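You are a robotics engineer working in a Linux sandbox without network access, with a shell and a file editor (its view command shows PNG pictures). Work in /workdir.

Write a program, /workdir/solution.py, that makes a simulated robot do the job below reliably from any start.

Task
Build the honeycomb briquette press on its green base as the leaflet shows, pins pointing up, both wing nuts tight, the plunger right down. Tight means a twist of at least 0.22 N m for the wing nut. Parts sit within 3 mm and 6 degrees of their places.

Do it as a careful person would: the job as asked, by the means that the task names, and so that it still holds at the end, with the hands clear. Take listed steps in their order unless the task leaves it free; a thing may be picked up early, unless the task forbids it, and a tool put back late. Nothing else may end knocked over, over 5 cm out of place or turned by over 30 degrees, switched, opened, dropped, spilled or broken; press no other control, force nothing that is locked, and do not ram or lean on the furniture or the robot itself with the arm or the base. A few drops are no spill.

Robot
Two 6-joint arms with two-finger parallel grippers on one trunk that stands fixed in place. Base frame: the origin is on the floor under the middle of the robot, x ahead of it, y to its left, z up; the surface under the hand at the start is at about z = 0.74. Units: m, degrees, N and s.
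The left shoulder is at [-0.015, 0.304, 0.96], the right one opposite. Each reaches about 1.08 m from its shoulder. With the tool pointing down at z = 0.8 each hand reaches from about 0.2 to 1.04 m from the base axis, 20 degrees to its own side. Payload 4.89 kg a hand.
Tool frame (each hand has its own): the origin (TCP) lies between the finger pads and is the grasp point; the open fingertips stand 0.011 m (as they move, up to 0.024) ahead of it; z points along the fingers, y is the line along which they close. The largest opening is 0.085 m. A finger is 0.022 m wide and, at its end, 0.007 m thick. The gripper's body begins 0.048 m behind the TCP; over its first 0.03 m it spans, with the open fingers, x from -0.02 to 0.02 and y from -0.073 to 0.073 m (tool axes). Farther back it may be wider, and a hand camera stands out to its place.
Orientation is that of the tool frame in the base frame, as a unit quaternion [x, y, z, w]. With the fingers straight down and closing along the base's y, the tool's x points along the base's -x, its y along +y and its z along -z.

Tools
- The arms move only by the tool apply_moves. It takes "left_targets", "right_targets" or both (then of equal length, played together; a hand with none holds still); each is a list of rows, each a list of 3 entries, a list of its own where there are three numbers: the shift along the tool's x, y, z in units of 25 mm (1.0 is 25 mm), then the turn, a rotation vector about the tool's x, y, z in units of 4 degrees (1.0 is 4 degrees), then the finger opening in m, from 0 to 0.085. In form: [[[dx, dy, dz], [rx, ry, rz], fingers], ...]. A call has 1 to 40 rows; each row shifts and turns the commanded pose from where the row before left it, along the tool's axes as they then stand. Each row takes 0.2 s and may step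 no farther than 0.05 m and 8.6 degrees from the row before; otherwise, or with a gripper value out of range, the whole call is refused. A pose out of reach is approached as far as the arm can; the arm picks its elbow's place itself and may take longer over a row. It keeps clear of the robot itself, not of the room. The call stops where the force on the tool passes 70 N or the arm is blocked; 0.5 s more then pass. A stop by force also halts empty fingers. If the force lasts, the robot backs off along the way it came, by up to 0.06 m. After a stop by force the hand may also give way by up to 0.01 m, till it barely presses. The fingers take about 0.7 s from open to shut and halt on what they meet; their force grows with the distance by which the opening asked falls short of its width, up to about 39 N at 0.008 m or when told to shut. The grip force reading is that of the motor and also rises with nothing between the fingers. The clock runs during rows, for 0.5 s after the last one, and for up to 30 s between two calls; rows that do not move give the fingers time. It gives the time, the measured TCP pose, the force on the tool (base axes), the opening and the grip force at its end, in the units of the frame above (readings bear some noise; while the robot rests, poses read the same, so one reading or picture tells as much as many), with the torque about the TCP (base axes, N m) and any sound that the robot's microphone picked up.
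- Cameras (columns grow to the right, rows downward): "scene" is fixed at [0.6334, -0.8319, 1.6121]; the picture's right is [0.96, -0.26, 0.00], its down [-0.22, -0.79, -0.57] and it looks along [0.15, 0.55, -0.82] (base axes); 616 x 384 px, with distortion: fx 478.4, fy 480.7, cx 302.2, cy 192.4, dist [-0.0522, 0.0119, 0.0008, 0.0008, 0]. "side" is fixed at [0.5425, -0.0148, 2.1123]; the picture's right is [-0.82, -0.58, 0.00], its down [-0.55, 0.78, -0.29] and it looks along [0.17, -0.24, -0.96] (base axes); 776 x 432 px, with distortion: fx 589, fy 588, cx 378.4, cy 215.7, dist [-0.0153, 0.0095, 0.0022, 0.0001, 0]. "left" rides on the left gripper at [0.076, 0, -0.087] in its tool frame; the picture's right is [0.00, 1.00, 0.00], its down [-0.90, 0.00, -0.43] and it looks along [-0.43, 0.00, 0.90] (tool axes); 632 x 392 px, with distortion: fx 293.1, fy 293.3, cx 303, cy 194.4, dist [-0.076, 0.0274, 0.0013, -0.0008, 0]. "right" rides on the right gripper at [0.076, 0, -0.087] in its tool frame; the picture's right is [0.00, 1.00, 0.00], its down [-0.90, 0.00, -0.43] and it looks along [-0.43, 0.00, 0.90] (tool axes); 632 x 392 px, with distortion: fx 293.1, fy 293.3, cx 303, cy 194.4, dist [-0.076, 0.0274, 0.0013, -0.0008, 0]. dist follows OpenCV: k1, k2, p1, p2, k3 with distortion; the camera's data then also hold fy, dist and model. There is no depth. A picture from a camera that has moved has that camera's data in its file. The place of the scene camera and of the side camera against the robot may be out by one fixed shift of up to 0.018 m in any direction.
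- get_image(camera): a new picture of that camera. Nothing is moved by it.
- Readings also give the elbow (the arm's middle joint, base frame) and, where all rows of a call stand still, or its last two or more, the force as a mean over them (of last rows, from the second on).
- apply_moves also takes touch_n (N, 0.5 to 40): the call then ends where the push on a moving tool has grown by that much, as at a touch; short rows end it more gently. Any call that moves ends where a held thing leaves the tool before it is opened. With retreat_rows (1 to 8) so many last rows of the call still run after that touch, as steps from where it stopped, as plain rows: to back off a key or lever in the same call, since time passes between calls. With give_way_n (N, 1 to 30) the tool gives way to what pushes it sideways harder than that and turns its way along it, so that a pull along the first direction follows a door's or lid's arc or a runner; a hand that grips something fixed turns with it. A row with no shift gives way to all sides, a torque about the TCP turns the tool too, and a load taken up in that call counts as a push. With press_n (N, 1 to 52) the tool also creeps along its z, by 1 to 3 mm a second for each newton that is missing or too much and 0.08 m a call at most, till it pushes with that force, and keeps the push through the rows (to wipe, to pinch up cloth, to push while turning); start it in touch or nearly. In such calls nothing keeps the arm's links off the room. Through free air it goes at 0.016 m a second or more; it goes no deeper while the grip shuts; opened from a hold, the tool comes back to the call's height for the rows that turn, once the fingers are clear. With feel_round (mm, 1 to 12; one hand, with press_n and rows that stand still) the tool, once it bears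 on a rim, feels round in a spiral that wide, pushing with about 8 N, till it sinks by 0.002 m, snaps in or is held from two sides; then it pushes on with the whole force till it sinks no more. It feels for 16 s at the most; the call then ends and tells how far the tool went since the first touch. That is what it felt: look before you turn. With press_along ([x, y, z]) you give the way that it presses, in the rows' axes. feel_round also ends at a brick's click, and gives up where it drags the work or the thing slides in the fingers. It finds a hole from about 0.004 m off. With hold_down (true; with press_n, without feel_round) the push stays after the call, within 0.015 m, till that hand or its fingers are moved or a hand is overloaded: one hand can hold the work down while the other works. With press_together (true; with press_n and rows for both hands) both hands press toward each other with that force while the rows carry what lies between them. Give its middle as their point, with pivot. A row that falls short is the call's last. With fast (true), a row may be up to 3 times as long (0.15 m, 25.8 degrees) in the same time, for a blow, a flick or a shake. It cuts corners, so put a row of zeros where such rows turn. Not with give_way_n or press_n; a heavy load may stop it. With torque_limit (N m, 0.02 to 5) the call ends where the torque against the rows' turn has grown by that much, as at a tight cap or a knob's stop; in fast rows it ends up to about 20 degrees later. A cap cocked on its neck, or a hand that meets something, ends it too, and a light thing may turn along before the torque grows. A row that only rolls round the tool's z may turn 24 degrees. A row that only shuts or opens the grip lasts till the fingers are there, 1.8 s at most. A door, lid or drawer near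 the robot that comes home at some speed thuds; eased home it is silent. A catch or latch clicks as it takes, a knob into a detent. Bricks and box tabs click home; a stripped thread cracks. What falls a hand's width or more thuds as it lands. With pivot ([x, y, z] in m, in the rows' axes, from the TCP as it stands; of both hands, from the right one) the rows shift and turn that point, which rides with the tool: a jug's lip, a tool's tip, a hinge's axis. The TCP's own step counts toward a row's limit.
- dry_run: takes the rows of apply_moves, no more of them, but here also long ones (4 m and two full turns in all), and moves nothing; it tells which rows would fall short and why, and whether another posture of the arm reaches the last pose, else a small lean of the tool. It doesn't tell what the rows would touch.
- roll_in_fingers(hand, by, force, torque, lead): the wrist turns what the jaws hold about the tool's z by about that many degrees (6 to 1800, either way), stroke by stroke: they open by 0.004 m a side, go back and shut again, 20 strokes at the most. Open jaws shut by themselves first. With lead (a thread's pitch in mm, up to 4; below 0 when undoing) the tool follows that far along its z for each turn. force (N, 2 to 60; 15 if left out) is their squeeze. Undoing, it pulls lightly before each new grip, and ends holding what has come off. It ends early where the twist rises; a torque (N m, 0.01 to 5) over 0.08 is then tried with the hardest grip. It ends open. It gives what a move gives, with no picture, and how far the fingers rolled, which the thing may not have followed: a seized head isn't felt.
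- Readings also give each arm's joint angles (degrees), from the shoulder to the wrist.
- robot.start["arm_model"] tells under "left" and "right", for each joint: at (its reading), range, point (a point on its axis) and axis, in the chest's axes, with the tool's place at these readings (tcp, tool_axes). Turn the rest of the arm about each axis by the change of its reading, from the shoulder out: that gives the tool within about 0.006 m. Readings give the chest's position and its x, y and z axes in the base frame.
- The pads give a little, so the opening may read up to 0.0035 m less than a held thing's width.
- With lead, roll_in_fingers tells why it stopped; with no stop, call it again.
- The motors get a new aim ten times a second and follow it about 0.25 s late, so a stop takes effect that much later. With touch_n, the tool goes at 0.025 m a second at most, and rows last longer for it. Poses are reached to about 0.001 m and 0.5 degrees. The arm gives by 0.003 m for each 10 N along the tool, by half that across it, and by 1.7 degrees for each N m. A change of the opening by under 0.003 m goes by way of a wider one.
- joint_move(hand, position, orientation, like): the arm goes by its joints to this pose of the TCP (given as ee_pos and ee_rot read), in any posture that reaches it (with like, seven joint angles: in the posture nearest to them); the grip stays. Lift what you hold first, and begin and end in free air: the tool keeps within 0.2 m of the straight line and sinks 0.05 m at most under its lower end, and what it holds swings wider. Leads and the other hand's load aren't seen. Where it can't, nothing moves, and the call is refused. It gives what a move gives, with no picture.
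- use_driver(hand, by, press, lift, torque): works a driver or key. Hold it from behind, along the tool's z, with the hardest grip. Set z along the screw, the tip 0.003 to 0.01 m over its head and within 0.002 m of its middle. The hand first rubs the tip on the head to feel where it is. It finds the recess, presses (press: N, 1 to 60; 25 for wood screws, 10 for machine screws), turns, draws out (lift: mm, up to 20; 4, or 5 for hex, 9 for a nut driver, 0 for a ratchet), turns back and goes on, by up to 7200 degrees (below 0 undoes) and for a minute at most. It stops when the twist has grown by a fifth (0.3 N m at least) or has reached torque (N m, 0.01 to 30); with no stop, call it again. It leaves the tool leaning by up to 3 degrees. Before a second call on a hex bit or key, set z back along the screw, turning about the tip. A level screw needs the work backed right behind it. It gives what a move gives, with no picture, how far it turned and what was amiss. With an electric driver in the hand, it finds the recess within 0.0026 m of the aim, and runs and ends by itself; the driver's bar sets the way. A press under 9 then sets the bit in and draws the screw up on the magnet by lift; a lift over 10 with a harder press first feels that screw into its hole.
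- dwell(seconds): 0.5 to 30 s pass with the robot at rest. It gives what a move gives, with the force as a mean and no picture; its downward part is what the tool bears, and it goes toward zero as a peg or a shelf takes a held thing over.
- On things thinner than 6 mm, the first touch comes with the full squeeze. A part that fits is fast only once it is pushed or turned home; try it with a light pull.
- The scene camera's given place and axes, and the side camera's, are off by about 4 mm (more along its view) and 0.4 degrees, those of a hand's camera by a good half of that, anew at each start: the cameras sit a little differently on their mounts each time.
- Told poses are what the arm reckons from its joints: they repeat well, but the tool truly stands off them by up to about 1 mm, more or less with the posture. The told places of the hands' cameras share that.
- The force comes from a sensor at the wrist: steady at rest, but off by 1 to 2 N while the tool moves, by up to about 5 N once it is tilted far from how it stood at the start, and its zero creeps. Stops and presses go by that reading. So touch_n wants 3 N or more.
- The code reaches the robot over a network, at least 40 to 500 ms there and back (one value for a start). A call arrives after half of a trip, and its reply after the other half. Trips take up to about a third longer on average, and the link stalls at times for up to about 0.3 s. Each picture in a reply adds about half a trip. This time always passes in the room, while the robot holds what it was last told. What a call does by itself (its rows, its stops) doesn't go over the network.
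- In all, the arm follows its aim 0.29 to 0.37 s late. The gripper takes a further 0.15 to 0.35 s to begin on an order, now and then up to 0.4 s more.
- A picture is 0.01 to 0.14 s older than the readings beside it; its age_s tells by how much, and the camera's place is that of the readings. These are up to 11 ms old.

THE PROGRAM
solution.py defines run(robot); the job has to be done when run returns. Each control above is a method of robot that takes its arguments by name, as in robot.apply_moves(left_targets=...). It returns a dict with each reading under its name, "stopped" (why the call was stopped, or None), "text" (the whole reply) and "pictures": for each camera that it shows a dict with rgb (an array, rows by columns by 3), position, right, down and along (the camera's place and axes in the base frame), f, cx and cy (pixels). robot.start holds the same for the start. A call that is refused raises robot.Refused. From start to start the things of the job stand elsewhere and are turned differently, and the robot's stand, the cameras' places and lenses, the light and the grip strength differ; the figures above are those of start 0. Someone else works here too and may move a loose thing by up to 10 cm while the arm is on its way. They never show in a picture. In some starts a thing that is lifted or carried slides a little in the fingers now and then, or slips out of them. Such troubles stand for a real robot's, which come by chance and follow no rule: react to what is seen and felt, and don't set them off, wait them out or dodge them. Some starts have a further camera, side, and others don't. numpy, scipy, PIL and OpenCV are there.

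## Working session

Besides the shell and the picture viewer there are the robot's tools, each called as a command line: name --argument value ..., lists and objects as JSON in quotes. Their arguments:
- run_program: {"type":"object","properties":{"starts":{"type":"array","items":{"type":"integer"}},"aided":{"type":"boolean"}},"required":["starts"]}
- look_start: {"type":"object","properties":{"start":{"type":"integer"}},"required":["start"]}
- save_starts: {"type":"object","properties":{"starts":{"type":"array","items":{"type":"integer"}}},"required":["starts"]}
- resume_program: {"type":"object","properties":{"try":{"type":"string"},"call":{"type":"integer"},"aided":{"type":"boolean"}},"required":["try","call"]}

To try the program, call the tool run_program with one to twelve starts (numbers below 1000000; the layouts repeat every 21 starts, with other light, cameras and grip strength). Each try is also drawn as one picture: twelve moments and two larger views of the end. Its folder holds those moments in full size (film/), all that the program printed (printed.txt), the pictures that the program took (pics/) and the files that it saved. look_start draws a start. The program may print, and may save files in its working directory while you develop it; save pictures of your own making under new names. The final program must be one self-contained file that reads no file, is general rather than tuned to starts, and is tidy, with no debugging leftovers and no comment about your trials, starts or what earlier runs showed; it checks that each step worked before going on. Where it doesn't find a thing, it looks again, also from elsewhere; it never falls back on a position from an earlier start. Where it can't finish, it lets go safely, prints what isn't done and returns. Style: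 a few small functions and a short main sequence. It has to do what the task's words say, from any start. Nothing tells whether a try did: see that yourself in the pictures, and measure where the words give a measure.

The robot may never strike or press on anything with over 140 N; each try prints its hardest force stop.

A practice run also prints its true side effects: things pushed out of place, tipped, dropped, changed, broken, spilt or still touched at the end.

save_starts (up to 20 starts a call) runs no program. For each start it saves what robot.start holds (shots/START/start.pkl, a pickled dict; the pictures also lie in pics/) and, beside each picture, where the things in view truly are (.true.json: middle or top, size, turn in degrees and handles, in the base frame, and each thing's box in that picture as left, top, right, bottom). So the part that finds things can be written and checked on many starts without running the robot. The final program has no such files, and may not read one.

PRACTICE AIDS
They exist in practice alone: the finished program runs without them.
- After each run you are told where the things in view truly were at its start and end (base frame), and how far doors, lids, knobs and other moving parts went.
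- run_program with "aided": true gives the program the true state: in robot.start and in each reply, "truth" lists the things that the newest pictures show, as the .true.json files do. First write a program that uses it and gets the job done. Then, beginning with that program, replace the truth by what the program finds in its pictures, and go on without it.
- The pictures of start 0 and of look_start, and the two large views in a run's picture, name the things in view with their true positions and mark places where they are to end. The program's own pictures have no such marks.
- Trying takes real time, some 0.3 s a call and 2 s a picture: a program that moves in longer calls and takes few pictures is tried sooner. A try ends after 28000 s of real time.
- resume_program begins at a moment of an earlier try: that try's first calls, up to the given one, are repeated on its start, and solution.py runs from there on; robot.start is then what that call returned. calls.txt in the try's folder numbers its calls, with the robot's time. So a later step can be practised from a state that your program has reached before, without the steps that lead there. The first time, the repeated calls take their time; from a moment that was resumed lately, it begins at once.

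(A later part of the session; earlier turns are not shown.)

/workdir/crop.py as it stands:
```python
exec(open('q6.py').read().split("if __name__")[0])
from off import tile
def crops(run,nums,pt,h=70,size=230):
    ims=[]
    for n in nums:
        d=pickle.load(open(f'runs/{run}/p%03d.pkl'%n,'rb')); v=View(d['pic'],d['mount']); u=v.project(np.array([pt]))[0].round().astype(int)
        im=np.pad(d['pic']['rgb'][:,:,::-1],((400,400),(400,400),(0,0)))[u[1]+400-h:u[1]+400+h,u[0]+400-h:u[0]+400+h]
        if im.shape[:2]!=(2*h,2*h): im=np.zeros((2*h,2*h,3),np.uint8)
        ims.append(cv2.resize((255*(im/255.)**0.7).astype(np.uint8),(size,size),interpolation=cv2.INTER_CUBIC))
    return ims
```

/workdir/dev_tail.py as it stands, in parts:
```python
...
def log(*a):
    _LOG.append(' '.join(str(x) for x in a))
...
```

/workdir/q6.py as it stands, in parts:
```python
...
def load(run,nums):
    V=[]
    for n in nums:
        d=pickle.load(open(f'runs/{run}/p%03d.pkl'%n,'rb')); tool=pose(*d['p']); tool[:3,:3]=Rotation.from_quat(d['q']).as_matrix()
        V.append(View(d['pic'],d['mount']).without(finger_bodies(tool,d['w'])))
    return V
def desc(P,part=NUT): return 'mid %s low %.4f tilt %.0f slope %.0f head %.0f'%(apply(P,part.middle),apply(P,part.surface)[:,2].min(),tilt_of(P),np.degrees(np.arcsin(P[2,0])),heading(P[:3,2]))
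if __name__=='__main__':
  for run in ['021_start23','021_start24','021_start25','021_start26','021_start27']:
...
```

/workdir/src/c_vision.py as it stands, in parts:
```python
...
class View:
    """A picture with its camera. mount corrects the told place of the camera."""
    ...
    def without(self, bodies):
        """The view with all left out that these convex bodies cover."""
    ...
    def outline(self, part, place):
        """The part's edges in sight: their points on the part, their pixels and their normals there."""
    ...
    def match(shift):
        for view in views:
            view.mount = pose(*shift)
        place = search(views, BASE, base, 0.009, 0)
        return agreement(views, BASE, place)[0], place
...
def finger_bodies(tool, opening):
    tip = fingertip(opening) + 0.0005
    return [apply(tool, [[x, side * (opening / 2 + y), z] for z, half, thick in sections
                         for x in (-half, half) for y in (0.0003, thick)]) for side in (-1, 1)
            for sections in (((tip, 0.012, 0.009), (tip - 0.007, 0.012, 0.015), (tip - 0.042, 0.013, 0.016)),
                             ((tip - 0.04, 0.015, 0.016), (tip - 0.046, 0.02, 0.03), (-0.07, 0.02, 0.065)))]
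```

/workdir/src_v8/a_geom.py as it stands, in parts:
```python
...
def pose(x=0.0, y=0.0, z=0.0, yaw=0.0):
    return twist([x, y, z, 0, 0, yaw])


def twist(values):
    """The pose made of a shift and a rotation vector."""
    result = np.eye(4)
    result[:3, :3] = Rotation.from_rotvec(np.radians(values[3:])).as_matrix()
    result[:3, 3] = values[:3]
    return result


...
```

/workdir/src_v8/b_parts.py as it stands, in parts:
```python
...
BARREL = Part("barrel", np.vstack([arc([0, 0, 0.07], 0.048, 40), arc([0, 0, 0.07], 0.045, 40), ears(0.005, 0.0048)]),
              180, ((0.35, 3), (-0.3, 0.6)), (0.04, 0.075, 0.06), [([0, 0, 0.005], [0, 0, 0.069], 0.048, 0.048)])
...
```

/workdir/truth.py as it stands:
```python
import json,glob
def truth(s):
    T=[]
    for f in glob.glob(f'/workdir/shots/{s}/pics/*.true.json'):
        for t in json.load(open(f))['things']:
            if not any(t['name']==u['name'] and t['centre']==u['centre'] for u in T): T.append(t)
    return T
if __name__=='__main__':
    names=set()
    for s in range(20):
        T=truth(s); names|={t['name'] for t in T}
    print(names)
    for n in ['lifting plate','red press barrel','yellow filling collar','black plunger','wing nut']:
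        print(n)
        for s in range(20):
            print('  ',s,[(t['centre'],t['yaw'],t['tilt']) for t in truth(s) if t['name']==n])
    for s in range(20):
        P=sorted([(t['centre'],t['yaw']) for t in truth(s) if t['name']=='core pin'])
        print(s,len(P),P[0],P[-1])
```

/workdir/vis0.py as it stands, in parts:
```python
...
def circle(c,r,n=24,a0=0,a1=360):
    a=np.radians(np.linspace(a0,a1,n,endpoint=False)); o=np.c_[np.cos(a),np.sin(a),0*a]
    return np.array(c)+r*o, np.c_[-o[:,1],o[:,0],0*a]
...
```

```bash
cd /workdir && grep -E "GRID|in hand|picture" runs/027_start37/log.txt | cut -c1-150; ls runs/027_start37/*.pkl
```

```text
  #1 picture
in hand plunger [0.73 0.6  0.44 0.25] [0.2 -0.2 0.2 | 0.2 -0.1 0.1] w 0.0215 grip [-0.00071, 0.00051, 0.14082, -126.99041, 127.43467, -0.20737]
  #5 picture
GRID -2 -2 [-1.4 -1.5 72.9] [-1.2 -1.3 72.8] F [1.4 1.5 7. ] T [ 0.15  0.06 -0.01] at [-37.  -9.]
GRID -1 -2 [-1.5 -2.1 72.8] [-1.1 -1.7 72.6] F [-0.8  1.8  6.9] T [-0.15 -0.1   0.  ] at [ 31. -58.]
GRID 0 -2 [ 0.4 -2.4 72.8] [ 0.4 -2.4 72.6] F [ 0.1 -0.4  5.9] T [0.01 0.05 0.  ] at [-11.  11.]
GRID 1 -2 [ 0.8 -1.8 72.8] [ 0.9 -1.7 72.6] F [-1.3 -0.7  6.6] T [ 0.09 -0.14 -0.03] at [49. 28.]
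GRID 2 -2 [ 1.6 -1.8 72.7] [ 2.3 -2.  72.6] F [-1.6  0.   7.3] T [ 0.03 -0.06 -0.01] at [39.  4.]
GRID -2 -1 [-1.4 -1.3 72.7] [-1.2 -1.5 72.6] F [1.3 0.6 7. ] T [-0.01  0.06 -0.01] at [-35. -13.]
GRID -1 -1 [-0.8 -0.5 69.6] [-1.1 -0.7 69.5] F [-0.2  0.2  7.3] T [-0.01  0.05  0.  ] at [-3. -5.]
GRID 0 -1 [-0.1 -1.6 69.7] [-0.1 -1.7 69.6] F [0.6 0.  6.1] T [0.01 0.17 0.  ] at [-42.   2.]
GRID 1 -1 [ 0.7 -0.7 69.5] [ 1.7  0.4 69.4] F [1.7 1.6 5.7] T [0.27 0.01 0.  ] at [-44.   8.]
GRID 2 -1 [ 2.3 -0.6 72.9] [ 2.4 -0.6 72.7] F [-0.9 -0.3  6.4] T [ 0.02 -0.1   0.01] at [35. 10.]
GRID -2 0 [-1.   0.9 72.3] [-0.9  0.7 72.2] F [2.7 0.4 6.4] T [ 0.11 -0.03 -0.03] at [-54.   8.]
GRID -1 0 [-1.3  0.5 69.6] [-1.4  0.7 69.6] F [-0.1  0.3  7.6] T [-0.06 -0.03 -0.01] at [  6. -13.]
GRID 0 0 [ 0.1 -0.6 72. ] [ 0.3 -0.7 72. ] F [-1.6  1.6  7.2] T [-0.01 -0.04 -0.02] at [ 37. -33.]
GRID 1 0 [ 1.   0.2 73. ] [ 1.2  0.3 72.9] F [-1.7 -0.5  6.9] T [ 0.07 -0.13 -0.02] at [53. 20.]
GRID 2 0 [ 1.3  0.4 72.9] [ 1.6  0.2 72.8] F [-2.5 -0.4  6.3] T [0.11 0.02 0.01] at [52. 26.]
GRID -2 1 [-1.2  0.7 72.7] [-0.9  0.8 72.7] F [ 0.9 -0.8  6.1] T [ 0.02 -0.06 -0.02] at [-11.  22.]
GRID -1 1 [-0.4  0.9 69.7] [-0.2  1.1 69.7] F [ 1.3 -1.4  6.1] T [-0.02 -0.06 -0.02] at [-20.  29.]
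GRID 0 1 [ 0.2  0.7 69.8] [ 0.4  0.8 69.7] F [2.  0.2 5.9] T [-0.06 -0.06 -0.02] at [-37. -15.]
GRID 1 1 [ 1.   1.1 72.8] [ 1.1  1.  72.7] F [-1.1 -0.5  6. ] T [ 0.06 -0.06  0.  ] at [36. 22.]
GRID 2 1 [ 1.9  0.5 72.9] [ 2.1  0.7 72.9] F [-1.7  0.2  6.8] T [-0.15  0.05 -0.01] at [ 28. -26.]
GRID -2 2 [-1.2  2.1 73. ] [-0.8  2.  72.7] F [0.5 0.3 6.2] T [-0.04  0.13  0.02] at [-32. -13.]
GRID -1 2 [-0.6  1.8 69.8] [-0.5  1.9 69.7] F [ 0.4 -0.4  5.8] T [0.02 0.06 0.01] at [-20.  13.]
GRID 0 2 [ 0.3  3.1 70.1] [ 0.1  2.6 70. ] F [ 0.1 -1.8  6.3] T [0.02 0.   0.01] at [-2. 43.]
GRID 1 2 [ 1.4  2.  72.9] [ 1.6  2.1 72.7] F [-1.6 -0.8  6.2] T [ 0.08 -0.18  0.  ] at [65. 31.]
GRID 2 2 [ 2.7  1.9 72.9] [ 2.8  2.  72.7] F [-1.3 -0.6  6.7] T [ 0.1  -0.08 -0.01] at [39. 27.]
  #156 picture
runs/027_start37/p001.pkl
runs/027_start37/p005.pkl
runs/027_start37/p156.pkl
```

```bash
cd /workdir && python3 -c "
import pickle,cv2,numpy as np
ims=[]
for n in (1,5,156):
    im=pickle.load(open('runs/027_start37/p%03d.pkl'%n,'rb'))['pic']['rgb'][:,:,::-1]
    im=(255*(im/255.)**0.6).astype(np.uint8)
    ims.append(cv2.resize(im[40:260,190:420],None,fx=2.6,fy=2.6,interpolation=cv2.INTER_CUBIC))
cv2.imwrite('v/a.png',np.hstack(ims))
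"; python3 -c "
import json,glob
d=json.load(open(glob.glob('/workdir/shots/0/pics/*side*.true.json')[0]))
for t in (d if isinstance(d,list) else d.get('things',d)): print({k:v for k,v in t.items() if k!='box'})
" | cut -c1-220
```

```text
{'name': 'lifting plate', 'centre': [0.904, -0.194, 0.757], 'size': [0.206, 0.103, 0.006], 'yaw': -49.0, 'tilt': 0, 'foot_top_z': [0.754, 0.76]}
{'name': 'core pin', 'centre': [0.737, -0.202, 0.789], 'size': [0.012, 0.012, 0.086], 'yaw': -121.0, 'tilt': 0, 'foot_top_z': [0.746, 0.832]}
{'name': 'core pin', 'centre': [0.72, -0.23, 0.789], 'size': [0.012, 0.012, 0.086], 'yaw': -121.0, 'tilt': 0, 'foot_top_z': [0.746, 0.832]}
{'name': 'core pin', 'centre': [0.704, -0.258, 0.789], 'size': [0.012, 0.012, 0.086], 'yaw': -121.0, 'tilt': 0, 'foot_top_z': [0.746, 0.832]}
{'name': 'core pin', 'centre': [0.688, -0.285, 0.789], 'size': [0.012, 0.012, 0.086], 'yaw': -121.0, 'tilt': 0, 'foot_top_z': [0.746, 0.832]}
{'name': 'core pin', 'centre': [0.672, -0.313, 0.789], 'size': [0.012, 0.012, 0.086], 'yaw': -121.0, 'tilt': 0, 'foot_top_z': [0.746, 0.832]}
{'name': 'core pin', 'centre': [0.655, -0.34, 0.789], 'size': [0.012, 0.012, 0.086], 'yaw': -121.0, 'tilt': 0, 'foot_top_z': [0.746, 0.832]}
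{'name': 'core pin', 'centre': [0.639, -0.368, 0.789], 'size': [0.012, 0.012, 0.086], 'yaw': -121.0, 'tilt': 0, 'foot_top_z': [0.746, 0.832]}
{'name': 'red press barrel', 'centre': [0.568, -0.453, 0.775], 'size': [0.206, 0.096, 0.07], 'yaw': -41.0, 'tilt': 0, 'foot_top_z': [0.74, 0.81]}
{'name': 'yellow filling collar', 'centre': [1.022, -0.346, 0.757], 'size': [0.124, 0.124, 0.034], 'yaw': -137.0, 'tilt': 0, 'foot_top_z': [0.74, 0.774]}
{'name': 'black plunger', 'centre': [0.756, -0.549, 0.811], 'size': [0.088, 0.1, 0.143], 'yaw': -155.0, 'tilt': 0, 'foot_top_z': [0.74, 0.883]}
{'name': 'wing nut', 'centre': [0.887, -0.553, 0.752], 'size': [0.036, 0.018, 0.024], 'yaw': -119.0, 'tilt': 0, 'foot_top_z': [0.74, 0.764]}
{'name': 'wing nut', 'centre': [0.832, -0.473, 0.752], 'size': [0.036, 0.018, 0.024], 'yaw': -66.0, 'tilt': 0, 'foot_top_z': [0.74, 0.764]}
{'name': 'red geared roller', 'centre': [0.409, -0.523, 0.769], 'size': [0.042, 0.042, 0.181], 'yaw': -45.0, 'tilt': 90, 'foot_top_z': [0.745, 0.792]}
{'name': 'white geared roller', 'centre': [0.472, -0.57, 0.769], 'size': [0.042, 0.042, 0.158], 'yaw': 135.0, 'tilt': 90, 'foot_top_z': [0.745, 0.792]}
{'name': 'roller cradle', 'centre': [0.441, -0.546, 0.746], 'size': [0.08, 0.124, 0.012], 'yaw': -135.0, 'tilt': 0, 'foot_top_z': [0.74, 0.752]}
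```

View /workdir/v/a.png

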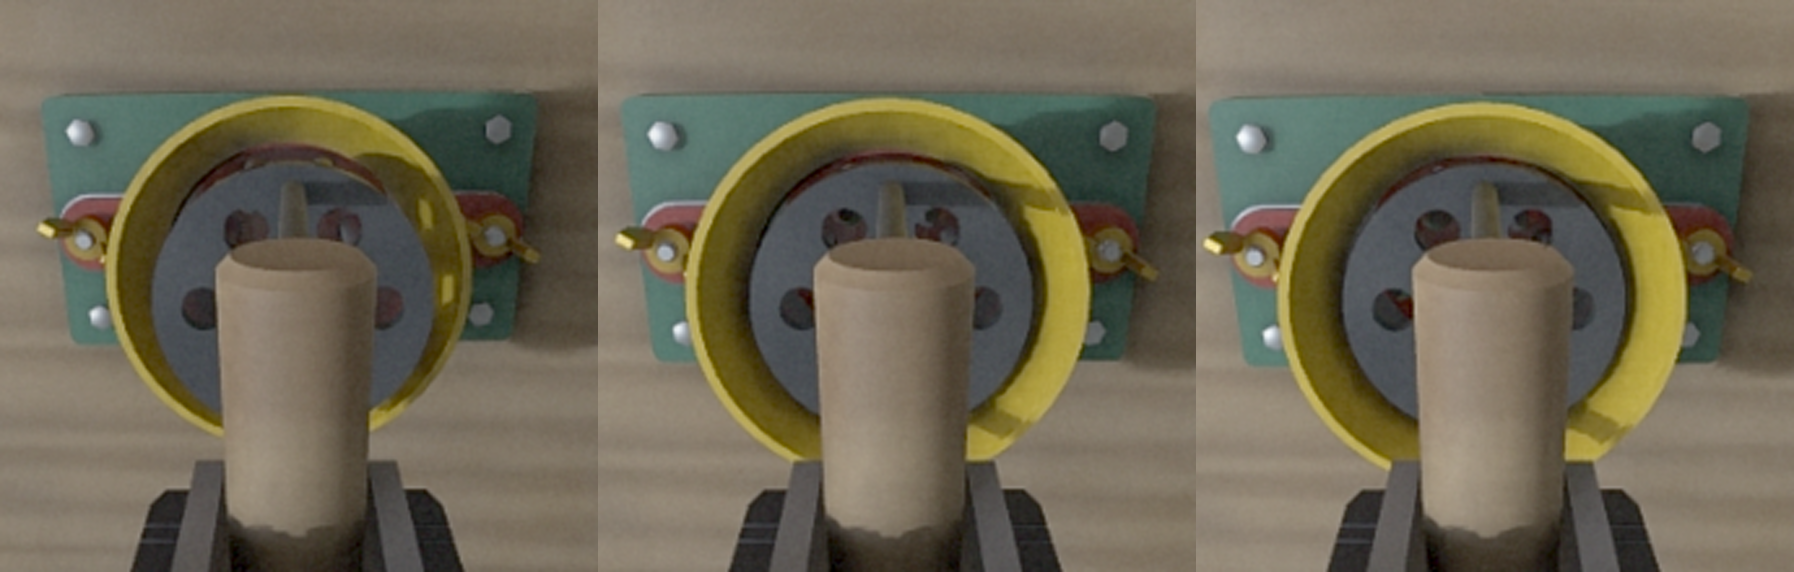

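```bash
cd /workdir && python3 - <<'EOF'
import glob,re,collections
st=collections.defaultdict(list)
for f in sorted(glob.glob('runs/0[12]*_start*/log.txt')):
    if int(f[5:8])<14: continue
    part=None;cur=None
    for l in open(f):
        if l.startswith('easiest'):
            part=re.match(r'easiest ([a-z ]+) \[',l).group(1); cur=[]; st[part].append((f[5:16],cur))
        elif l.startswith(('lowered','felt')) and cur is not None:
            v=[float(x) for x in re.findall(r'-?\d+\.\d',l)[:3]]
            cur.append((l[0],*v))
for p,v in st.items():
    bad=[(f,c) for f,c in v if any(x[0]=='f' for x in c)]
    print(p,len(v),len(bad))
    if p!='plunger':
        for f,c in bad: print('   ',f,' '.join('%s(%.1f %.1f %.1f)'%x for x in c[:8]))
EOF
```

```text
wing nut 211 13
    016_start5/ l(0.4 -0.1 17.2) f(-1.6 0.6 10.0) l(-1.4 0.4 9.9)
    016_start5/ l(0.6 0.1 17.0) f(-1.2 0.4 9.1) l(-1.2 -0.0 9.0)
    020_start23 l(-0.1 -0.7 16.9) f(-0.9 1.2 9.6) l(-0.8 1.2 9.6)
    020_start27 l(-0.4 -0.3 14.7) f(0.4 1.1 7.3) l(0.1 1.5 7.3)
    024_start28 l(0.3 -0.4 21.7) f(4.0 -2.8 25.1) l(6.7 -5.8 13.0) f(11.2 -8.8 27.9) l(11.5 -8.6 12.0)
    024_start31 l(-0.2 0.9 29.9) f(-0.4 -0.6 8.1) l(-0.6 -0.6 12.0)
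    024_start31 l(-0.1 0.5 8.3) f(-0.4 0.1 7.9) l(-1.2 0.3 8.4) f(-1.1 -0.4 10.3) l(-0.8 0.4 11.1) f(-0.9 -0.1 11.0) l(-0.4 -0.3 8.1) f(0.1 0.7 5.0)
    024_start31 l(-0.2 -0.2 14.5) f(0.1 0.0 13.8) l(-0.0 0.3 16.7) f(-0.4 -0.5 18.9) l(-0.2 0.2 17.5) f(-0.4 0.9 15.9) l(0.1 -0.3 14.7) f(-0.6 -0.1 14.1)
    024_start31 l(0.2 0.6 16.9) f(-2.8 0.5 8.7) l(-2.5 0.4 9.0)
    026_start32 l(0.1 0.4 17.0) f(-1.1 -0.2 9.6) l(-1.2 0.0 9.5)
    026_start36 l(-0.3 -0.1 17.1) f(-1.5 0.3 9.9) l(-1.2 0.2 9.9)
    026_start38 l(-0.1 0.2 17.0) f(-2.6 -0.2 9.3) l(-2.3 -0.1 9.3)
    026_start39 l(-0.3 -0.4 17.1) f(-1.8 -0.4 10.1) l(-1.8 -0.3 10.0)
lifting plate 70 16
    014_start0/ l(0.4 -0.1 -6.8) f(-0.1 0.1 0.6) l(-0.0 0.1 0.6)
    014_start1/ l(-0.4 -0.3 -8.4) f(-0.7 0.9 0.1) l(-0.7 1.1 0.3)
    015_start8/ l(0.0 0.0 9.8) f(1.0 1.3 -2.5) l(1.0 1.0 0.6)
    015_start9/ l(0.5 0.1 10.0) f(-1.2 -0.3 1.4) l(-0.7 -0.1 0.4)
    016_start5/ l(0.5 -0.1 9.5) f(-0.9 0.3 2.3) l(-0.7 0.2 0.6)
    017_start3/ l(0.5 -0.3 10.1) f(-0.6 -1.0 1.0) l(-0.3 -0.7 0.3)
    018_start13 l(0.1 0.2 9.8) f(-0.3 1.2 -0.3) l(-0.4 1.5 -0.6)
    018_start2/ l(0.1 -0.3 11.7) f(-0.5 0.2 2.2) l(-0.6 0.2 0.2)
    020_start20 l(-0.2 -0.2 9.6) f(-0.8 0.4 1.9) l(-0.6 0.4 0.6)
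    020_start26 l(-0.4 -1.2 5.5) f(-0.3 0.8 0.2) l(-0.3 0.8 0.3)
    020_start27 l(-0.1 -0.1 10.1) f(-0.9 0.6 2.9) l(-0.6 1.1 0.3)
    021_start24 l(0.3 -0.4 10.0) f(0.8 0.8 0.4) l(0.7 0.8 0.1)
    022_start30 l(-0.1 -0.0 10.4) f(0.7 0.5 1.6) l(0.7 -0.2 0.3)
    024_start31 l(0.1 -0.3 9.8) f(0.2 0.1 0.3) l(0.5 0.2 -0.5)
    026_start35 l(0.2 0.5 25.0) f(-1.2 0.8 3.4) l(-1.3 0.8 -0.1)
    026_start38 l(0.5 0.2 9.8) f(-0.7 0.2 0.6) l(-0.6 0.2 0.2)
pin 487 17
    014_start5/ l(-0.1 -0.6 -20.1) f(2.1 -2.9 -18.5) l(3.2 -2.7 -18.5) f(4.5 -0.3 -16.9) l(4.4 0.6 -17.1) f(6.2 -1.5 -15.5) l(-0.2 -0.4 -15.2) f(-3.3 -1.2 4.9)
    014_start7/ l(-0.6 -0.6 -20.4) f(-3.5 -0.9 0.0) l(-3.5 -1.0 0.2)
    014_start7/ l(-0.7 -0.2 -19.7) f(-0.1 1.6 0.6) l(0.2 1.6 0.7)
    015_start13 l(0.4 0.2 15.9) f(0.2 -1.6 13.4) l(-0.3 -1.6 13.4) f(1.6 -1.6 11.5) l(1.5 -2.5 11.6) f(1.0 -5.5 9.8) l(-0.8 0.2 7.1)
    015_start2/ l(-0.3 -0.8 16.1) f(-3.8 0.3 -4.4) l(-3.5 0.3 -4.3)
    015_start2/ l(-0.4 0.6 15.8) f(-2.0 -1.2 14.4) l(-2.2 -1.7 14.5) f(-6.4 0.9 -5.5) l(-5.8 1.4 -5.7)
    015_start2/ l(0.6 -0.3 20.1) f(-2.8 0.5 -0.3) l(-2.3 0.7 -0.3)
    015_start2/ l(-0.2 -0.0 19.6) f(-3.7 0.1 -0.9) l(-3.2 0.0 -1.2)
    015_start3/ l(-0.2 0.7 15.7) f(1.6 0.7 -4.1) l(1.6 0.8 -4.2)
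    015_start3/ l(-0.2 -0.5 15.8) f(-0.8 -2.5 14.3) l(-1.7 -3.3 14.3) f(-1.6 -6.1 13.4) l(-2.7 -6.1 13.1) f(-5.1 -6.0 12.5) l(-1.0 0.0 12.4) f(-1.2 -2.2 11.3)
    015_start4/ l(0.1 -0.5 16.2) f(-1.8 0.1 14.4) l(-2.6 1.3 -5.3)
    015_start8/ l(-0.1 -0.1 20.6) f(2.3 -1.6 19.5) l(1.7 -2.7 19.5) f(4.2 -4.8 18.5) l(3.3 -6.4 18.4) f(1.3 -8.1 17.5) l(0.9 0.4 -2.1)
    015_start8/ l(-0.2 -0.2 20.0) f(2.1 0.1 18.4) l(2.1 -1.9 18.5) f(3.1 -4.0 17.6) l(2.5 -5.4 17.5) f(4.5 -7.0 16.8) l(1.1 0.3 -3.1)
    015_start9/ l(0.3 0.5 16.0) f(2.9 0.4 -4.9) l(2.8 0.6 -5.1)
    015_start9/ l(-0.3 -0.3 16.2) f(-2.1 0.1 14.8) l(-2.7 1.4 14.7) f(-4.2 -0.2 -5.5) l(-3.6 -0.7 -5.5)
    019_start17 l(17.1 1.6 -3.6) f(19.3 2.3 -6.7) l(17.1 2.8 -10.5) f(19.2 3.3 -13.5) l(17.7 4.2 -17.6) f(21.2 4.5 -20.7) l(17.2 0.5 -4.2) f(20.4 1.0 -7.7)
    026_start33 l(0.2 0.2 13.5) f(1.8 -0.7 10.9) l(1.6 -2.1 10.8)
barrel 49 9
    014_start0/ l(-0.7 -1.0 -3.5) f(1.0 -0.4 0.5) l(0.8 -0.0 0.2)
    014_start17 l(-0.9 -0.4 -2.4) f(1.0 1.5 -0.0) l(1.1 1.6 -0.2)
    014_start7/ l(-0.5 -0.5 -2.3) f(0.7 0.8 -0.0) l(0.7 1.0 -0.0)
    020_start27 l(0.4 -0.2 19.6) f(-0.3 2.5 1.5) l(-0.1 2.3 0.1)
    021_start24 l(-0.1 0.1 17.0) f(1.4 -0.1 -1.7) l(0.8 -0.2 0.1)
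    021_start25 l(-0.2 -0.9 24.9) f(-3.0 -6.1 18.3) l(-3.0 -6.1 18.8) f(-6.4 -5.4 15.6) l(-5.7 -4.8 15.0) f(-5.5 -2.7 14.1) l(1.0 -0.0 16.4) f(1.0 -2.4 15.9)
    021_start26 l(0.3 0.5 18.9) f(-3.7 -3.5 10.6) l(-4.1 -3.0 12.0) f(-7.4 -3.9 9.7) l(-8.1 -3.3 9.9) f(-6.5 -1.8 9.1) l(-0.4 -0.2 19.0) f(-2.8 -4.3 11.4)
    024_start28 l(1.7 -1.0 15.8) f(-0.2 0.3 2.0) l(-0.2 0.9 2.0)
    026_start33 l(0.5 -0.7 19.1) f(-1.4 -4.1 13.1) l(-1.8 -4.1 15.0) f(-3.7 -4.3 9.4) l(-3.6 -4.0 12.0) f(-6.7 -6.2 9.5) l(0.3 -0.6 18.8) f(-1.0 0.5 18.3)
plunger 54 17
collar 34 3
    014_start17 l(0.5 -4.9 -11.7) f(0.4 -0.3 -3.6) l(-0.1 -0.2 -3.6)
    024_start31 l(0.0 0.0 5.2) f(0.3 -1.9 -1.1) l(0.1 -1.7 -1.6)
    026_start33 l(0.2 0.3 7.1) f(-0.9 -1.3 0.4) l(-0.9 -1.1 -0.0)
```

```bash
cd /workdir && awk '/take barrel/{p=1} p' runs/026_start33/log.txt | awk '/take collar/{exit} 1' | grep -v "^  #" | sed -E 's/ +/ /g' | cut -c1-170
```

```text
take barrel [ 0.5837 -0.4761 0.7399 0. 0. -45.2145] margin 0.0150 lean 0 way [0. 0.0462 0.05 0. 0. 0. ]
relook barrel [0.0165] [-1.9 -2.0 0.0 | 0.0 0.0 2.7]
TROUBLE barrel it is no longer there
spot barrel [0.7 0.08 0.07 0.06] 0.65 [ 0.6731 -0.5072 0.7394 0.2821 0.0399 -44.4921] tilt 0 -> [ 0.6733 -0.5071 0.7399 0. 0. -44.3949]
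take barrel [ 0.6733 -0.5071 0.7399 0. 0. -44.3949] margin 0.0150 lean 0 way [0. 0.0462 0.05 0. 0. 0. ]
relook barrel [0.7998] [0.2 -0.0 0.0 | 0.0 0.0 -0.1]
easiest barrel [ 0.8128 -0.3732 0.7679 0. 0. 45.1192] margin 0.0003
route barrel foot 0.851 13
in hand barrel [0.3 0.2 0.36 0.31] [-0.2 0.9 7.6 | -0.9 -0.2 -0.8] w 0.0039 grip [-0.00015, -0.0459, 0.07368, 0.26561, -179.8937, -0.06809]
lowered [0.5 -0.7 19.1 | -0.0 -0.2 -0.0] [ 0.8 -0.8 -4.8] [0.37 0.26 0.02]
felt [-1.4 -4.1 13.1 | -1.9 -1.4 -0.2] [-0.3 -0.6 -3.3]
lowered [-1.8 -4.1 15.0 | 0.1 0.1 0.1] [ 0.6 -0.5 -4.1] [ 0.28 0.18 -0.02]
felt [-3.7 -4.3 9.4 | -2.1 -2.2 -1.1] [-0.2 -1.4 -4.9]
lowered [-3.6 -4.0 12.0 | -0.0 -0.2 -0.1] [-0.1 -0.7 -4.2] [ 0.26 0.04 -0.01]
felt [-6.7 -6.2 9.5 | -0.8 -0.5 -1.1] [ 0.3 0. -4.2]
route barrel foot 0.851 4
in hand barrel [0.36 0.19 0.15 0.04] [-0.5 0.2 0.0 | 0.1 0.6 -0.5] w 0.0039 grip [-0.00125, -0.04376, 0.08205, 1.04368, 179.94566, -1.39425]
lowered [0.3 -0.6 18.8 | -0.4 0.2 -0.0] [ 1.4 -1. -3.9] [0.18 0.36 0.03]
felt [-1.0 0.5 18.3 | -0.5 -0.3 -2.0] [1.2 0.8 3.1]
lowered [-2.2 1.4 18.8 | 0.2 0.1 0.1] [ 0.7 0. -2.7] [ 0.06 0.25 -0.01]
felt [-3.4 -1.2 18.6 | -0.1 -0.1 -2.3] [1.4 0. 0.6]
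lowered [-3.2 -1.7 19.3 | -0.1 -0.2 0.8] [ 0.6 -0.5 -4.6] [0.16 0.26 0.03]
felt [-5.2 -2.4 18.7 | -0.3 -0.4 -3.1] [-1. 0.3 3.6]
route barrel foot 0.851 4
in hand barrel [0.49 0.27 0.12 0.14] [-0.1 -0.4 -0.0 | -0.2 -0.2 0.9] w 0.0039 grip [-0.00129, -0.04371, 0.08199, -1.77466, -179.42676, 1.23826]
lowered [-0.2 -0.7 19.6 | -0.1 0.3 0.2] [ 0.7 -0.6 -4.3] [0.31 0.24 0.01]
felt [-1.1 -5.1 13.9 | -1.7 -1.5 -0.1] [ 0.2 -1.8 -4.7]
lowered [-1.3 -4.9 16.0 | 0.1 0.1 -0.0] [ 1.2 -1.1 -4.8] [ 0.32 0.25 -0.02]
felt [-5.0 -4.3 11.1 | -1.1 -0.2 -0.4] [ 0.9 -2.2 -3.6]
lowered [-4.6 -4.6 11.6 | -0.4 0.1 0.1] [ 1.1 -0.5 -5.2] [0.26 0.36 0.01]
felt [-5.8 -3.9 9.8 | -0.1 -1.1 1.5] [ 0.6 0.7 -3. ]
TROUBLE barrel it does not go in
easiest barrel [ 0.6735 -0.5073 0.7399 0. 0. -44.4744] margin 0.0150
route barrel foot 0.851 13
in hand barrel [0.36 0.28 0.22 0.1 ] [-0.0 0.1 0.3 | 0.6 -0.3 -0.4] w 0.0039 grip [-0.001, -0.04387, 0.08209, -0.30212, -179.65286, 1.48578]
lowered [0.1 -0.9 -0.3 | -0.5 0.2 -0.0] [ 0.3 -0.3 -4.6] [ 0.19 -0.03 -0.01]
spot barrel [0.64 0.06] 0.58 [ 0.6717 -0.5067 0.7394 0.2925 0.0499 -48.9772] tilt 0 -> [ 0.6718 -0.5067 0.7399 0. 0. -48.8742]
take barrel [ 0.6718 -0.5067 0.7399 0. 0. -48.8742] margin 0.0150 lean 0 way [0. 0.0462 0.05 0. 0. 0. ]
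relook barrel [0.8087] [0.3 0.1 0.0 | 0.0 0.0 -0.0]
easiest barrel [ 0.8128 -0.3732 0.7679 0. 0. 45.1192] margin 0.0003
route barrel foot 0.851 13
in hand barrel [0.48 0.63 0.36 0.3 ] [-1.3 0.7 1.2 | -0.4 0.2 1.2] w 0.0039 grip [-0.00046, -0.04598, 0.0734, -0.02893, -179.94295, -0.23835]
lowered [0.3 -0.5 -0.8 | -0.1 0.1 -0.0] [ 0.5 -0.2 -3.7] [0.12 0.21 0.02]
placed barrel [0.771] [0.8 -0.3 -0.5 | -0.2 -0.4 0.0]
press barrel 0.1 [0.1 0.1 0.9]
press barrel -0.1 [ 1.2 -0.5 0.7]
plunger gap 0.027086422026696366
take wing nut [ 0.9396 -0.4018 0.7399 0. 0. 7.4762] margin 0.0133 lean 0 way [0. 0. 0.0165 0. 0. 0. ]
relook wing nut [0.5331] [0.3 -0.2 -0.0 | 0.0 0.0 -0.3]
easiest wing nut [ 0.8748 -0.3108 0.7729 0. 0. 47.6314] margin 0.0017
route wing nut foot 0.803 7
TROUBLE wing nut it slipped out of the fingers
LOST wing nut [ 0.9021 -0.3493 0.8037 0.1428 -0.2533 30.9697]
spot wing nut [0.36 0.18 0.18 0.17] 0.49 [ 0.9234 -0.3842 0.7494 -69.5849 -71.8928 73.0652] tilt 91 -> [ 0.9234 -0.3842 0.7494 -69.5849 -71.8928 73.0652]
fitting wing nut -0.0091 0.0365
fitting wing nut 0.0142 0.0393
free seat 0.006 [ 0.9509 -0.3892 0.749 -74.8793 -61.6725 60.7012]
take wing nut [ 0.9234 -0.3842 0.7494 -68.0758 -72.7885 71.6421] margin 0.0142 lean 0 way [ -0.0076 0.004 0.0091 39.1567 104.264 -102.6218]
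easiest wing nut [ 0.9509 -0.3892 0.749 -74.8793 -61.6725 60.7012] margin 0.0041
route wing nut foot 0.780 3
lowered [0.3 -0.2 -0.1 | -0.0 0.2 0.2] [0.1 0. 1.4] [-0.03 0. 0.01]
placed wing nut [0.4125] [-0.2 0.9 -1.0 | -0.5 -2.3 0.8]
spot wing nut [0.32 0.29 0.2 0.19] 0.57 [ 0.9505 -0.3895 0.7489 48.7117 -82.851 -67.2663] tilt 89 -> [ 0.9505 -0.3895 0.7489 48.7117 -82.851 -67.2663]
fitting wing nut 0.0101 0.0365
free seat 0.006 [ 0.6555 -0.394 0.747 6.8335 52.326 157.2669]
take wing nut [ 0.9505 -0.3895 0.7489 61.9513 -77.6314 -79.2652] margin 0.0101 lean 0 way [ -0. -0.0068 0.012 -68.4025 68.4025 69.8421]
easiest wing nut [ 0.6555 -0.394 0.747 6.8335 52.326 157.2669] margin 0.0101
route wing nut foot 0.788 30
lowered [0.1 -2.0 -4.3 | 0.1 0.1 -0.0] [3.5 1.4 2. ] [-0.21 0.31 0.27]
placed wing nut [-0.0273] [0.9 -0.8 0.4 | 0.3 -0.5 -0.1]
spot wing nut [0.55 0.35 0.25 0.23] 0.48 [ 0.6528 -0.4031 0.7397 0.8898 -0.4385 -126.5897] tilt 1 -> [ 0.6527 -0.4031 0.7399 0. 0. 53.7293]
take wing nut [ 0.6527 -0.4031 0.7399 -0. -0. -126.2707] margin 0.0150 lean 0 way [0. 0. 0.0165 0. 0. 0. ]
relook wing nut [0.5753] [0.2 0.6 -0.0 | 0.0 0.0 -1.5]
easiest wing nut [ 0.8748 -0.3108 0.7729 0. 0. 47.6314] margin 0.0022
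route wing nut foot 0.803 26
in hand wing nut [ 0.33 0. -0. 0.06] [0.2 0.1 -0.0 | -0.0 -0.4 0.0] w 0.0045 grip [0.00014, 0.00025, 0.04082, 0.14495, 179.89697, 0.07917]
lowered [-0.4 -0.7 7.4 | -0.3 -0.2 0.1] [ 0. -1.3 1.2] [ 0.09 -0.05 0.01]
tight 12 dz 2.1
placed wing nut [0.493] [1.1 -0.3 -1.4 | -0.5 -1.7 0.5]
take wing nut [ 0.7423 -0.5006 0.742 0. 0. -44.8808] margin 0.0130 lean 0 way [0. 0. 0.0165 0. 0. 0. ]
relook wing nut [0.5073] [-0.9 0.5 -0.0 | 0.0 0.0 1.9]
easiest wing nut [ 0.7507 -0.4355 0.7729 0. 0. 38.7118] margin 0.0013
route wing nut foot 0.803 12
in hand wing nut [-0.11 -0.29 -0.23 -0.1 ] [0.3 -0.1 12.0 | -0.0 -0.0 0.0] w 0.0045 grip [-0.00032, -0.0008, 0.03995, 0.11384, 179.78663, -0.13181]
lowered [0.3 -0.5 5.1 | -0.0 -0.2 -0.2] [0.8 0.2 1.2] [-0.03 0.07 0.02]
TROUBLE wing nut the fingers missed the wings
spot wing nut [0.45 0.45 0.41 0.32] 0.41 [ 0.7509 -0.4356 0.7803 0.4112 -0.207 -155.1812] tilt 0 -> [ 0.7509 -0.4355 0.7809 0. 0. 24.712 ]
spot wing nut [0.5 0.48 0.43 0.41] 0.47 [ 0.7508 -0.4354 0.7806 1.8212 0.5933 -155.9534] tilt 1 -> [ 0.7505 -0.4355 0.7809 0. 0. 23.7123]
take wing nut [ 0.7505 -0.4355 0.7809 -0. -0. -156.2877] margin 0.0098 lean 0 way [0. 0. 0.0165 0. 0. 0. ]
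relook wing nut [0.5208] [-0.0 1.0 0.0 | 0.0 0.0 -0.2]
TROUBLE wing nut the nut neither runs freely nor comes tight
spot wing nut [0.41 0.41 0.38 0.26] 0.36 [ 0.7509 -0.4357 0.7802 0.0433 -0.9512 -7.1134] tilt 1 -> [ 0.7508 -0.4356 0.7809 0. 0. -7.3641]
spot wing nut [0.45 0.43 0.39 0.2 ] 0.4 [ 0.7509 -0.4354 0.7807 0.9847 -1.449 -7.4597] tilt 2 -> [ 0.7506 -0.4356 0.7809 0. 0. -7.6106]
spot wing nut [0.45 0.44 0.39 0.21] 0.39 [ 0.7508 -0.4355 0.7802 0.9114 -1.3245 -7.1043] tilt 2 -> [ 0.7505 -0.4356 0.7809 0. 0. -7.3158]
take wing nut [ 0.7506 -0.4356 0.7809 0. 0. -7.6106] margin 0.0014 lean 0 way [0. 0. 0.0165 0. 0. 0. ]
relook wing nut [0.5216] [0.4 0.4 0.0 | 0.0 0.0 0.3]
tight 12 dz 1.4
placed wing nut [0.484] [-0.4 0.2 -0.4 | 0.3 1.5 0.5]
```

```bash
cd /workdir && grep -B1 -E "^in hand (barrel|wing)" runs/026_start33/log.txt | cut -c1-200; echo; for d in runs/0{16,17,18,19,2}*_start*; do grep -B1 -E "^in hand" $d/log.txt 2>/dev/null | python3 -c "
import sys,re
n=None
for l in sys.stdin:
    if 'picture' in l: n=l.split()[0]
    elif l.startswith('in hand'):
        m=re.match(r'in hand ([a-z ]+) \[([^]]*)\] \[([^]]*)\]',l)
        s=[float(x) for x in m.group(2).split()]; d=[float(x) for x in m.group(3).replace('|','').split()]
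        if s[0]<max(s) or max(s)<0.25 or max(abs(x) for x in d[:3])>2.5: print('$d'[5:],n,m.group(1),s,d)
"; done | cut -c1-150
```

```text
  #29 picture
in hand wing nut [0.48 0.08 0.06 0.03] [-0.3 1.5 0.2 | -0.6 0.3 0.2] w 0.0361 grip [0.00721, -0.00072, 0.03862, -126.97884, -127.47663, -0.22772]
--
  #246 picture
in hand barrel [0.3  0.2  0.36 0.31] [-0.2 0.9 7.6 | -0.9 -0.2 -0.8] w 0.0039 grip [-0.00015, -0.0459, 0.07368, 0.26561, -179.8937, -0.06809]
--
  #260 picture
in hand barrel [0.36 0.19 0.15 0.04] [-0.5 0.2 0.0 | 0.1 0.6 -0.5] w 0.0039 grip [-0.00125, -0.04376, 0.08205, 1.04368, 179.94566, -1.39425]
--
  #274 picture
in hand barrel [0.49 0.27 0.12 0.14] [-0.1 -0.4 -0.0 | -0.2 -0.2 0.9] w 0.0039 grip [-0.00129, -0.04371, 0.08199, -1.77466, -179.42676, 1.23826]
--
  #289 picture
in hand barrel [0.36 0.28 0.22 0.1 ] [-0.0 0.1 0.3 | 0.6 -0.3 -0.4] w 0.0039 grip [-0.001, -0.04387, 0.08209, -0.30212, -179.65286, 1.48578]
--
  #321 picture
in hand barrel [0.48 0.63 0.36 0.3 ] [-1.3 0.7 1.2 | -0.4 0.2 1.2] w 0.0039 grip [-0.00046, -0.04598, 0.0734, -0.02893, -179.94295, -0.23835]
--
  #433 picture
in hand wing nut [ 0.33  0.   -0.    0.06] [0.2 0.1 -0.0 | -0.0 -0.4 0.0] w 0.0045 grip [0.00014, 0.00025, 0.04082, 0.14495, 179.89697, 0.07917]
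--
  #490 picture
in hand wing nut [-0.11 -0.29 -0.23 -0.1 ] [0.3 -0.1 12.0 | -0.0 -0.0 0.0] w 0.0045 grip [-0.00032, -0.0008, 0.03995, 0.11384, 179.78663, -0.13181]

016_start1 #45 wing nut [0.27, 0.46, 0.44, 0.09] [0.5, 0.1, 4.7, 0.0, -0.5, 0.1]
017_start3 #91 pin [0.2, 0.25, 0.24, 0.35, 0.28, 0.34, 0.28, 0.41, 0.28, 0.43, 0.26, 0.25, 0.28, 0.12] [-3.6, 0.2, 37.2, -1.2, 178.3, 0.1]
017_start3 #94 pin [0.25, 0.41, 0.36, 0.39, 0.41, 0.47, 0.49, 0.4, 0.5, 0.47, 0.44, 0.45, 0.39, 0.35] [2.2, 0.1, 0.1, -0.0, 0.9, 1.5]
017_start3 #111 pin [0.27, 0.36, 0.39, 0.44, 0.41, 0.41, 0.41, 0.36, 0.41, 0.15, 0.25, 0.1, 0.28, 0.09] [-24.1, 0.3, 38.4, 0.2, -178.4, 0.3]
017_start3 #141 pin [0.33, 0.22, 0.35, 0.31, 0.41, 0.27, 0.35, 0.28, 0.47, 0.6, 0.27, 0.33, 0.24, 0.28] [56.7, -0.6, 39.2, -0.9, 178.6, 0.9]
017_start3 #144 pin [0.26, 0.22, 0.32, 0.28, 0.37, 0.38, 0.53, 0.48, 0.32, 0.39, 0.35, 0.42, 0.36, 0.36] [0.3, 0.1, 0.2, -0.0, -0.4, -0.1]
017_start3 #161 pin [0.25, 0.25, 0.3, 0.41, 0.31, 0.44, 0.38, 0.53, 0.34, 0.4, 0.3, 0.13, 0.31, 0.11] [-29.4, -0.4, 40.1, 0.7, -178.6, 0.2]
017_start3 #164 pin [0.1, 0.36, 0.19, 0.26, 0.46, 0.28, 0.52, 0.26, 0.39, 0.28, 0.31, 0.31, 0.25, 0.23] [0.2, 0.2, 0.0, -0.1, -0.4, -0.1]
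017_start3 #207 pin [0.42, 0.41, 0.34, 0.49, 0.46, 0.5, 0.51, 0.42, 0.43, 0.37, 0.41, 0.39, 0.38, 0.28] [0.1, 0.8, -0.1, -0.3, 0.2, -0.1]
017_start3 #224 pin [0.39, 0.42, 0.35, 0.54, 0.49, 0.5, 0.45, 0.42, 0.42, 0.39, 0.41, 0.34, 0.37, 0.33] [-65.7, 0.6, 39.2, -0.3, 180.0, -0.6]
017_start3 #254 pin [0.18, 0.35, 0.26, 0.26, 0.43, 0.32, 0.51, 0.24, 0.45, 0.29, 0.32, 0.22, 0.29, 0.25] [-0.7, 0.9, -0.1, -0.3, 0.3, 0.2]
017_start3 #271 pin [0.37, 0.37, 0.29, 0.46, 0.32, 0.47, 0.5, 0.4, 0.45, 0.38, 0.41, 0.35, 0.33, 0.3] [-0.8, 0.8, -0.1, -0.3, 1.0, -0.0]
018_start3 #548 pin [0.22, 0.27, 0.19, 0.15] [-0.5, 0.4, 3.5, -0.3, -0.0, 0.0]
018_start4 #127 pin [0.1, 0.15, 0.07, 0.14] [-0.1, -0.2, 4.0, 0.4, -0.0, -0.0]
020_start25 #202 barrel [0.45, 0.63, 0.37, 0.25] [-1.2, 0.3, 1.7, -0.2, 0.1, 1.2]
020_start26 #138 pin [0.15, 0.24, 0.27, 0.13] [-0.1, -0.2, 8.0, -0.3, -0.1, 0.0]
020_start26 #222 barrel [0.48, 0.56, 0.66, 0.47] [-0.0, 0.5, 6.5, -0.6, 0.2, 0.2]
021_start25 #270 barrel [0.22, 0.13, 0.24, 0.15] [0.8, 0.5, 8.2, -0.1, -1.6, -0.7]
021_start26 #273 barrel [0.32, 0.25, 0.4, 0.23] [0.3, 0.4, 7.5, -1.2, 0.3, -1.1]
022_start28 #84 pin [0.18, 0.12, 0.14, 0.24] [-0.3, -0.4, 11.8, -0.1, -0.1, 0.0]
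024_start31 #179 pin [0.17, 0.23, 0.23, 0.19] [-0.2, -0.1, 7.9, 0.2, -0.0, 0.0]
025_start30 #405 barrel [0.61, 0.65, 0.28, 0.2] [-1.7, 0.7, 1.5, -0.3, 0.5, 1.6]
026_start33 #246 barrel [0.3, 0.2, 0.36, 0.31] [-0.2, 0.9, 7.6, -0.9, -0.2, -0.8]
026_start33 #321 barrel [0.48, 0.63, 0.36, 0.3] [-1.3, 0.7, 1.2, -0.4, 0.2, 1.2]
026_start33 #490 wing nut [-0.11, -0.29, -0.23, -0.1] [0.3, -0.1, 12.0, -0.0, -0.0, 0.0]
026_start34 #119 pin [0.19, 0.19, 0.17, 0.1] [0.2, -0.2, 0.1, 0.2, 0.0, -0.0]
026_start35 #88 pin [0.21, 0.3, 0.2, 0.33] [0.0, 0.1, 12.0, -0.2, -0.0, 0.0]
026_start37 #419 plunger [0.06, -0.08, -0.11, -0.14] [0.1, -1.0, -0.2, -0.0, 0.4, 0.8]
026_start37 #494 plunger [0.23, 0.07, 0.04, 0.0] [-0.0, 0.6, -0.0, -0.3, -0.5, 0.6]
026_start37 #569 plunger [0.15, -0.05, -0.06, -0.07] [-0.0, -1.3, -0.2, -0.0, -0.5, 0.3]
026_start37 #644 plunger [0.22, 0.1, 0.09, 0.06] [-0.0, 0.2, -0.1, -0.4, 0.1, 0.4]
026_start38 #248 wing nut [0.22, -0.08, -0.01, -0.04] [0.1, 0.3, 0.0, -0.0, -0.1, -0.0]
026_start38 #410 plunger [0.2, 0.06, 0.05, 0.06] [-0.0, 0.1, -0.0, 0.3, 0.4, 0.4]
```

```bash
cd /workdir && cat q6.py | head -30; cat off.py | head -30; cat > inh.py <<'EOF'
import re,glob
exec(open('crop.py').read())
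def cases(pat, name):
    out=[]
    for f in sorted(glob.glob(f'runs/{pat}/log.txt')):
        L=open(f).read().split('\n')
        for i,l in enumerate(L):
            if l.startswith('in hand '+name) and 'grip [' in l:
                n=int(L[i-1].split()[0][1:]); grip=twist(eval(l.split('grip ')[1]))
                nxt=next((x for x in L[i:] if x.startswith('lowered')),'')
                out.append((f.split('/')[1],n,grip,l[:l.index(' w ')],nxt[:45]))
    return out
def held(run,n):
    d=pickle.load(open(f'runs/{run}/p%03d.pkl'%n,'rb'))
    tool=pose(*d['p']); tool[:3,:3]=Rotation.from_quat(d['q']).as_matrix()
    return View(d['pic'],d['mount']).without(finger_bodies(tool,d['w'])),tool,d
def over(v,d,part,place,s=1.5,col=(0,255,0),im=None):
    if im is None: im=cv2.resize((255*(d['pic']['rgb'][:,:,::-1]/255.)**0.65).astype(np.uint8),None,fx=s,fy=s,interpolation=cv2.INTER_CUBIC)
    for p in v.outline(part,place)[1]: cv2.circle(im,tuple(((p+0.5)*s-0.5).round().astype(int)),1,col,-1)
    return im
if __name__=='__main__':
    ims=[]
    for run,n in [('026_start33',246),('026_start33',321),('020_start26',222),('021_start26',273)]:
        c=[c for c in cases(run,'barrel') if c[1]==n][0]
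        v,tool,d=held(run,n); ims.append(over(v,d,BARREL,tool@c[2]))
    cv2.imwrite('v/a.png',np.vstack([np.hstack(ims[:2]),np.hstack(ims[2:])]))
EOF
python3 inh.py
```

```text
exec(open('p0.py').read())
import re
def surveys(run,name):
    L=open(f'runs/{run}/log.txt').read().split('\n'); out=[]; pics=[]
    for l in L:
        m=re.match(r'  #(\d+) picture',l)
        if m: pics.append(int(m.group(1)))
        if l.startswith('spot '+name) and '->' in l:
            out.append((pics[-8:],twist(np.array(l.split('->')[1].strip('[] ').split(),float))))
    return out
def load(run,nums):
    V=[]
    for n in nums:
        d=pickle.load(open(f'runs/{run}/p%03d.pkl'%n,'rb')); tool=pose(*d['p']); tool[:3,:3]=Rotation.from_quat(d['q']).as_matrix()
        V.append(View(d['pic'],d['mount']).without(finger_bodies(tool,d['w'])))
    return V
def desc(P,part=NUT): return 'mid %s low %.4f tilt %.0f slope %.0f head %.0f'%(apply(P,part.middle),apply(P,part.surface)[:,2].min(),tilt_of(P),np.degrees(np.arcsin(P[2,0])),heading(P[:3,2]))
if __name__=='__main__':
  for run in ['021_start23','021_start24','021_start25','021_start26','021_start27']:
    for nums,P in surveys(run,'wing nut'):
        V=load(run,nums); print(run,nums[0],'%.2f %.2f'%(likeness(V,NUT,P[None])[0],agreement(V,NUT,P)[0]),desc(P))
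        Q=fit(V,NUT,P,[0.003]*3+[10]*3,reaches=(4,4,2.5,2.5,1.5,1.5)); print('      fit      %.2f %.2f'%(likeness(V,NUT,Q[None])[0],agreement(V,NUT,Q)[0]),desc(Q))
import pickle,time,glob
for f in sorted(glob.glob('/workdir/src/[a-c]_*.py')): exec(compile(open(f).read(),f,'exec'))
from truth import truth
np.set_printoptions(precision=4,suppress=True,linewidth=170)
def load(f,mount=np.eye(4),opening=0.085):
    d=pickle.load(open(f,'rb')); v=View(d['pic'],mount); v.rgb=d['pic']['rgb']
    T=np.eye(4); T[:3,:3]=Rotation.from_quat(d['q']).as_matrix(); T[:3,3]=d['p']; v.tool=T
    return v.without(finger_bodies(T,d.get('w',opening)))
def draw(v,items,z=3,crop=True,pad=15):
    im=cv2.resize(v.rgb[:,:,::-1],None,fx=z,fy=z,interpolation=cv2.INTER_CUBIC); im=(255*(im/255.)**0.7).astype(np.uint8)
    im[...,0]=np.where(cv2.resize(v.free,None,fx=z,fy=z)<0.5,np.minimum(im[...,0].astype(int)+60,255),im[...,0])
    U=np.vstack([v.outline(p,T)[1] for p,T in items]+[np.zeros((0,2))]); U=(U+0.5)*z-0.5
    for u in U: cv2.circle(im,(int(round(u[0])),int(round(u[1]))),1+z//6,(255,0,255),-1)
    if not crop or not len(U): return im
    lo=np.maximum(U.min(0)-pad*z,0).astype(int); hi=(U.max(0)+pad*z).astype(int); return im[lo[1]:hi[1],lo[0]:hi[0]]
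def tile(ims,out,cols=3,w=620,h=None):
    h=h or w; M=np.zeros(((len(ims)+cols-1)//cols*h,cols*w,3),np.uint8)
    for k,im in enumerate(ims):
        s=min(w/im.shape[1],h/im.shape[0]); im=cv2.resize(im,None,fx=s,fy=s,interpolation=cv2.INTER_AREA)[:h,:w]
        r,c=divmod(k,cols); M[r*h:r*h+im.shape[0],c*w:c*w+im.shape[1]]=im
    cv2.imwrite(out,M)
```

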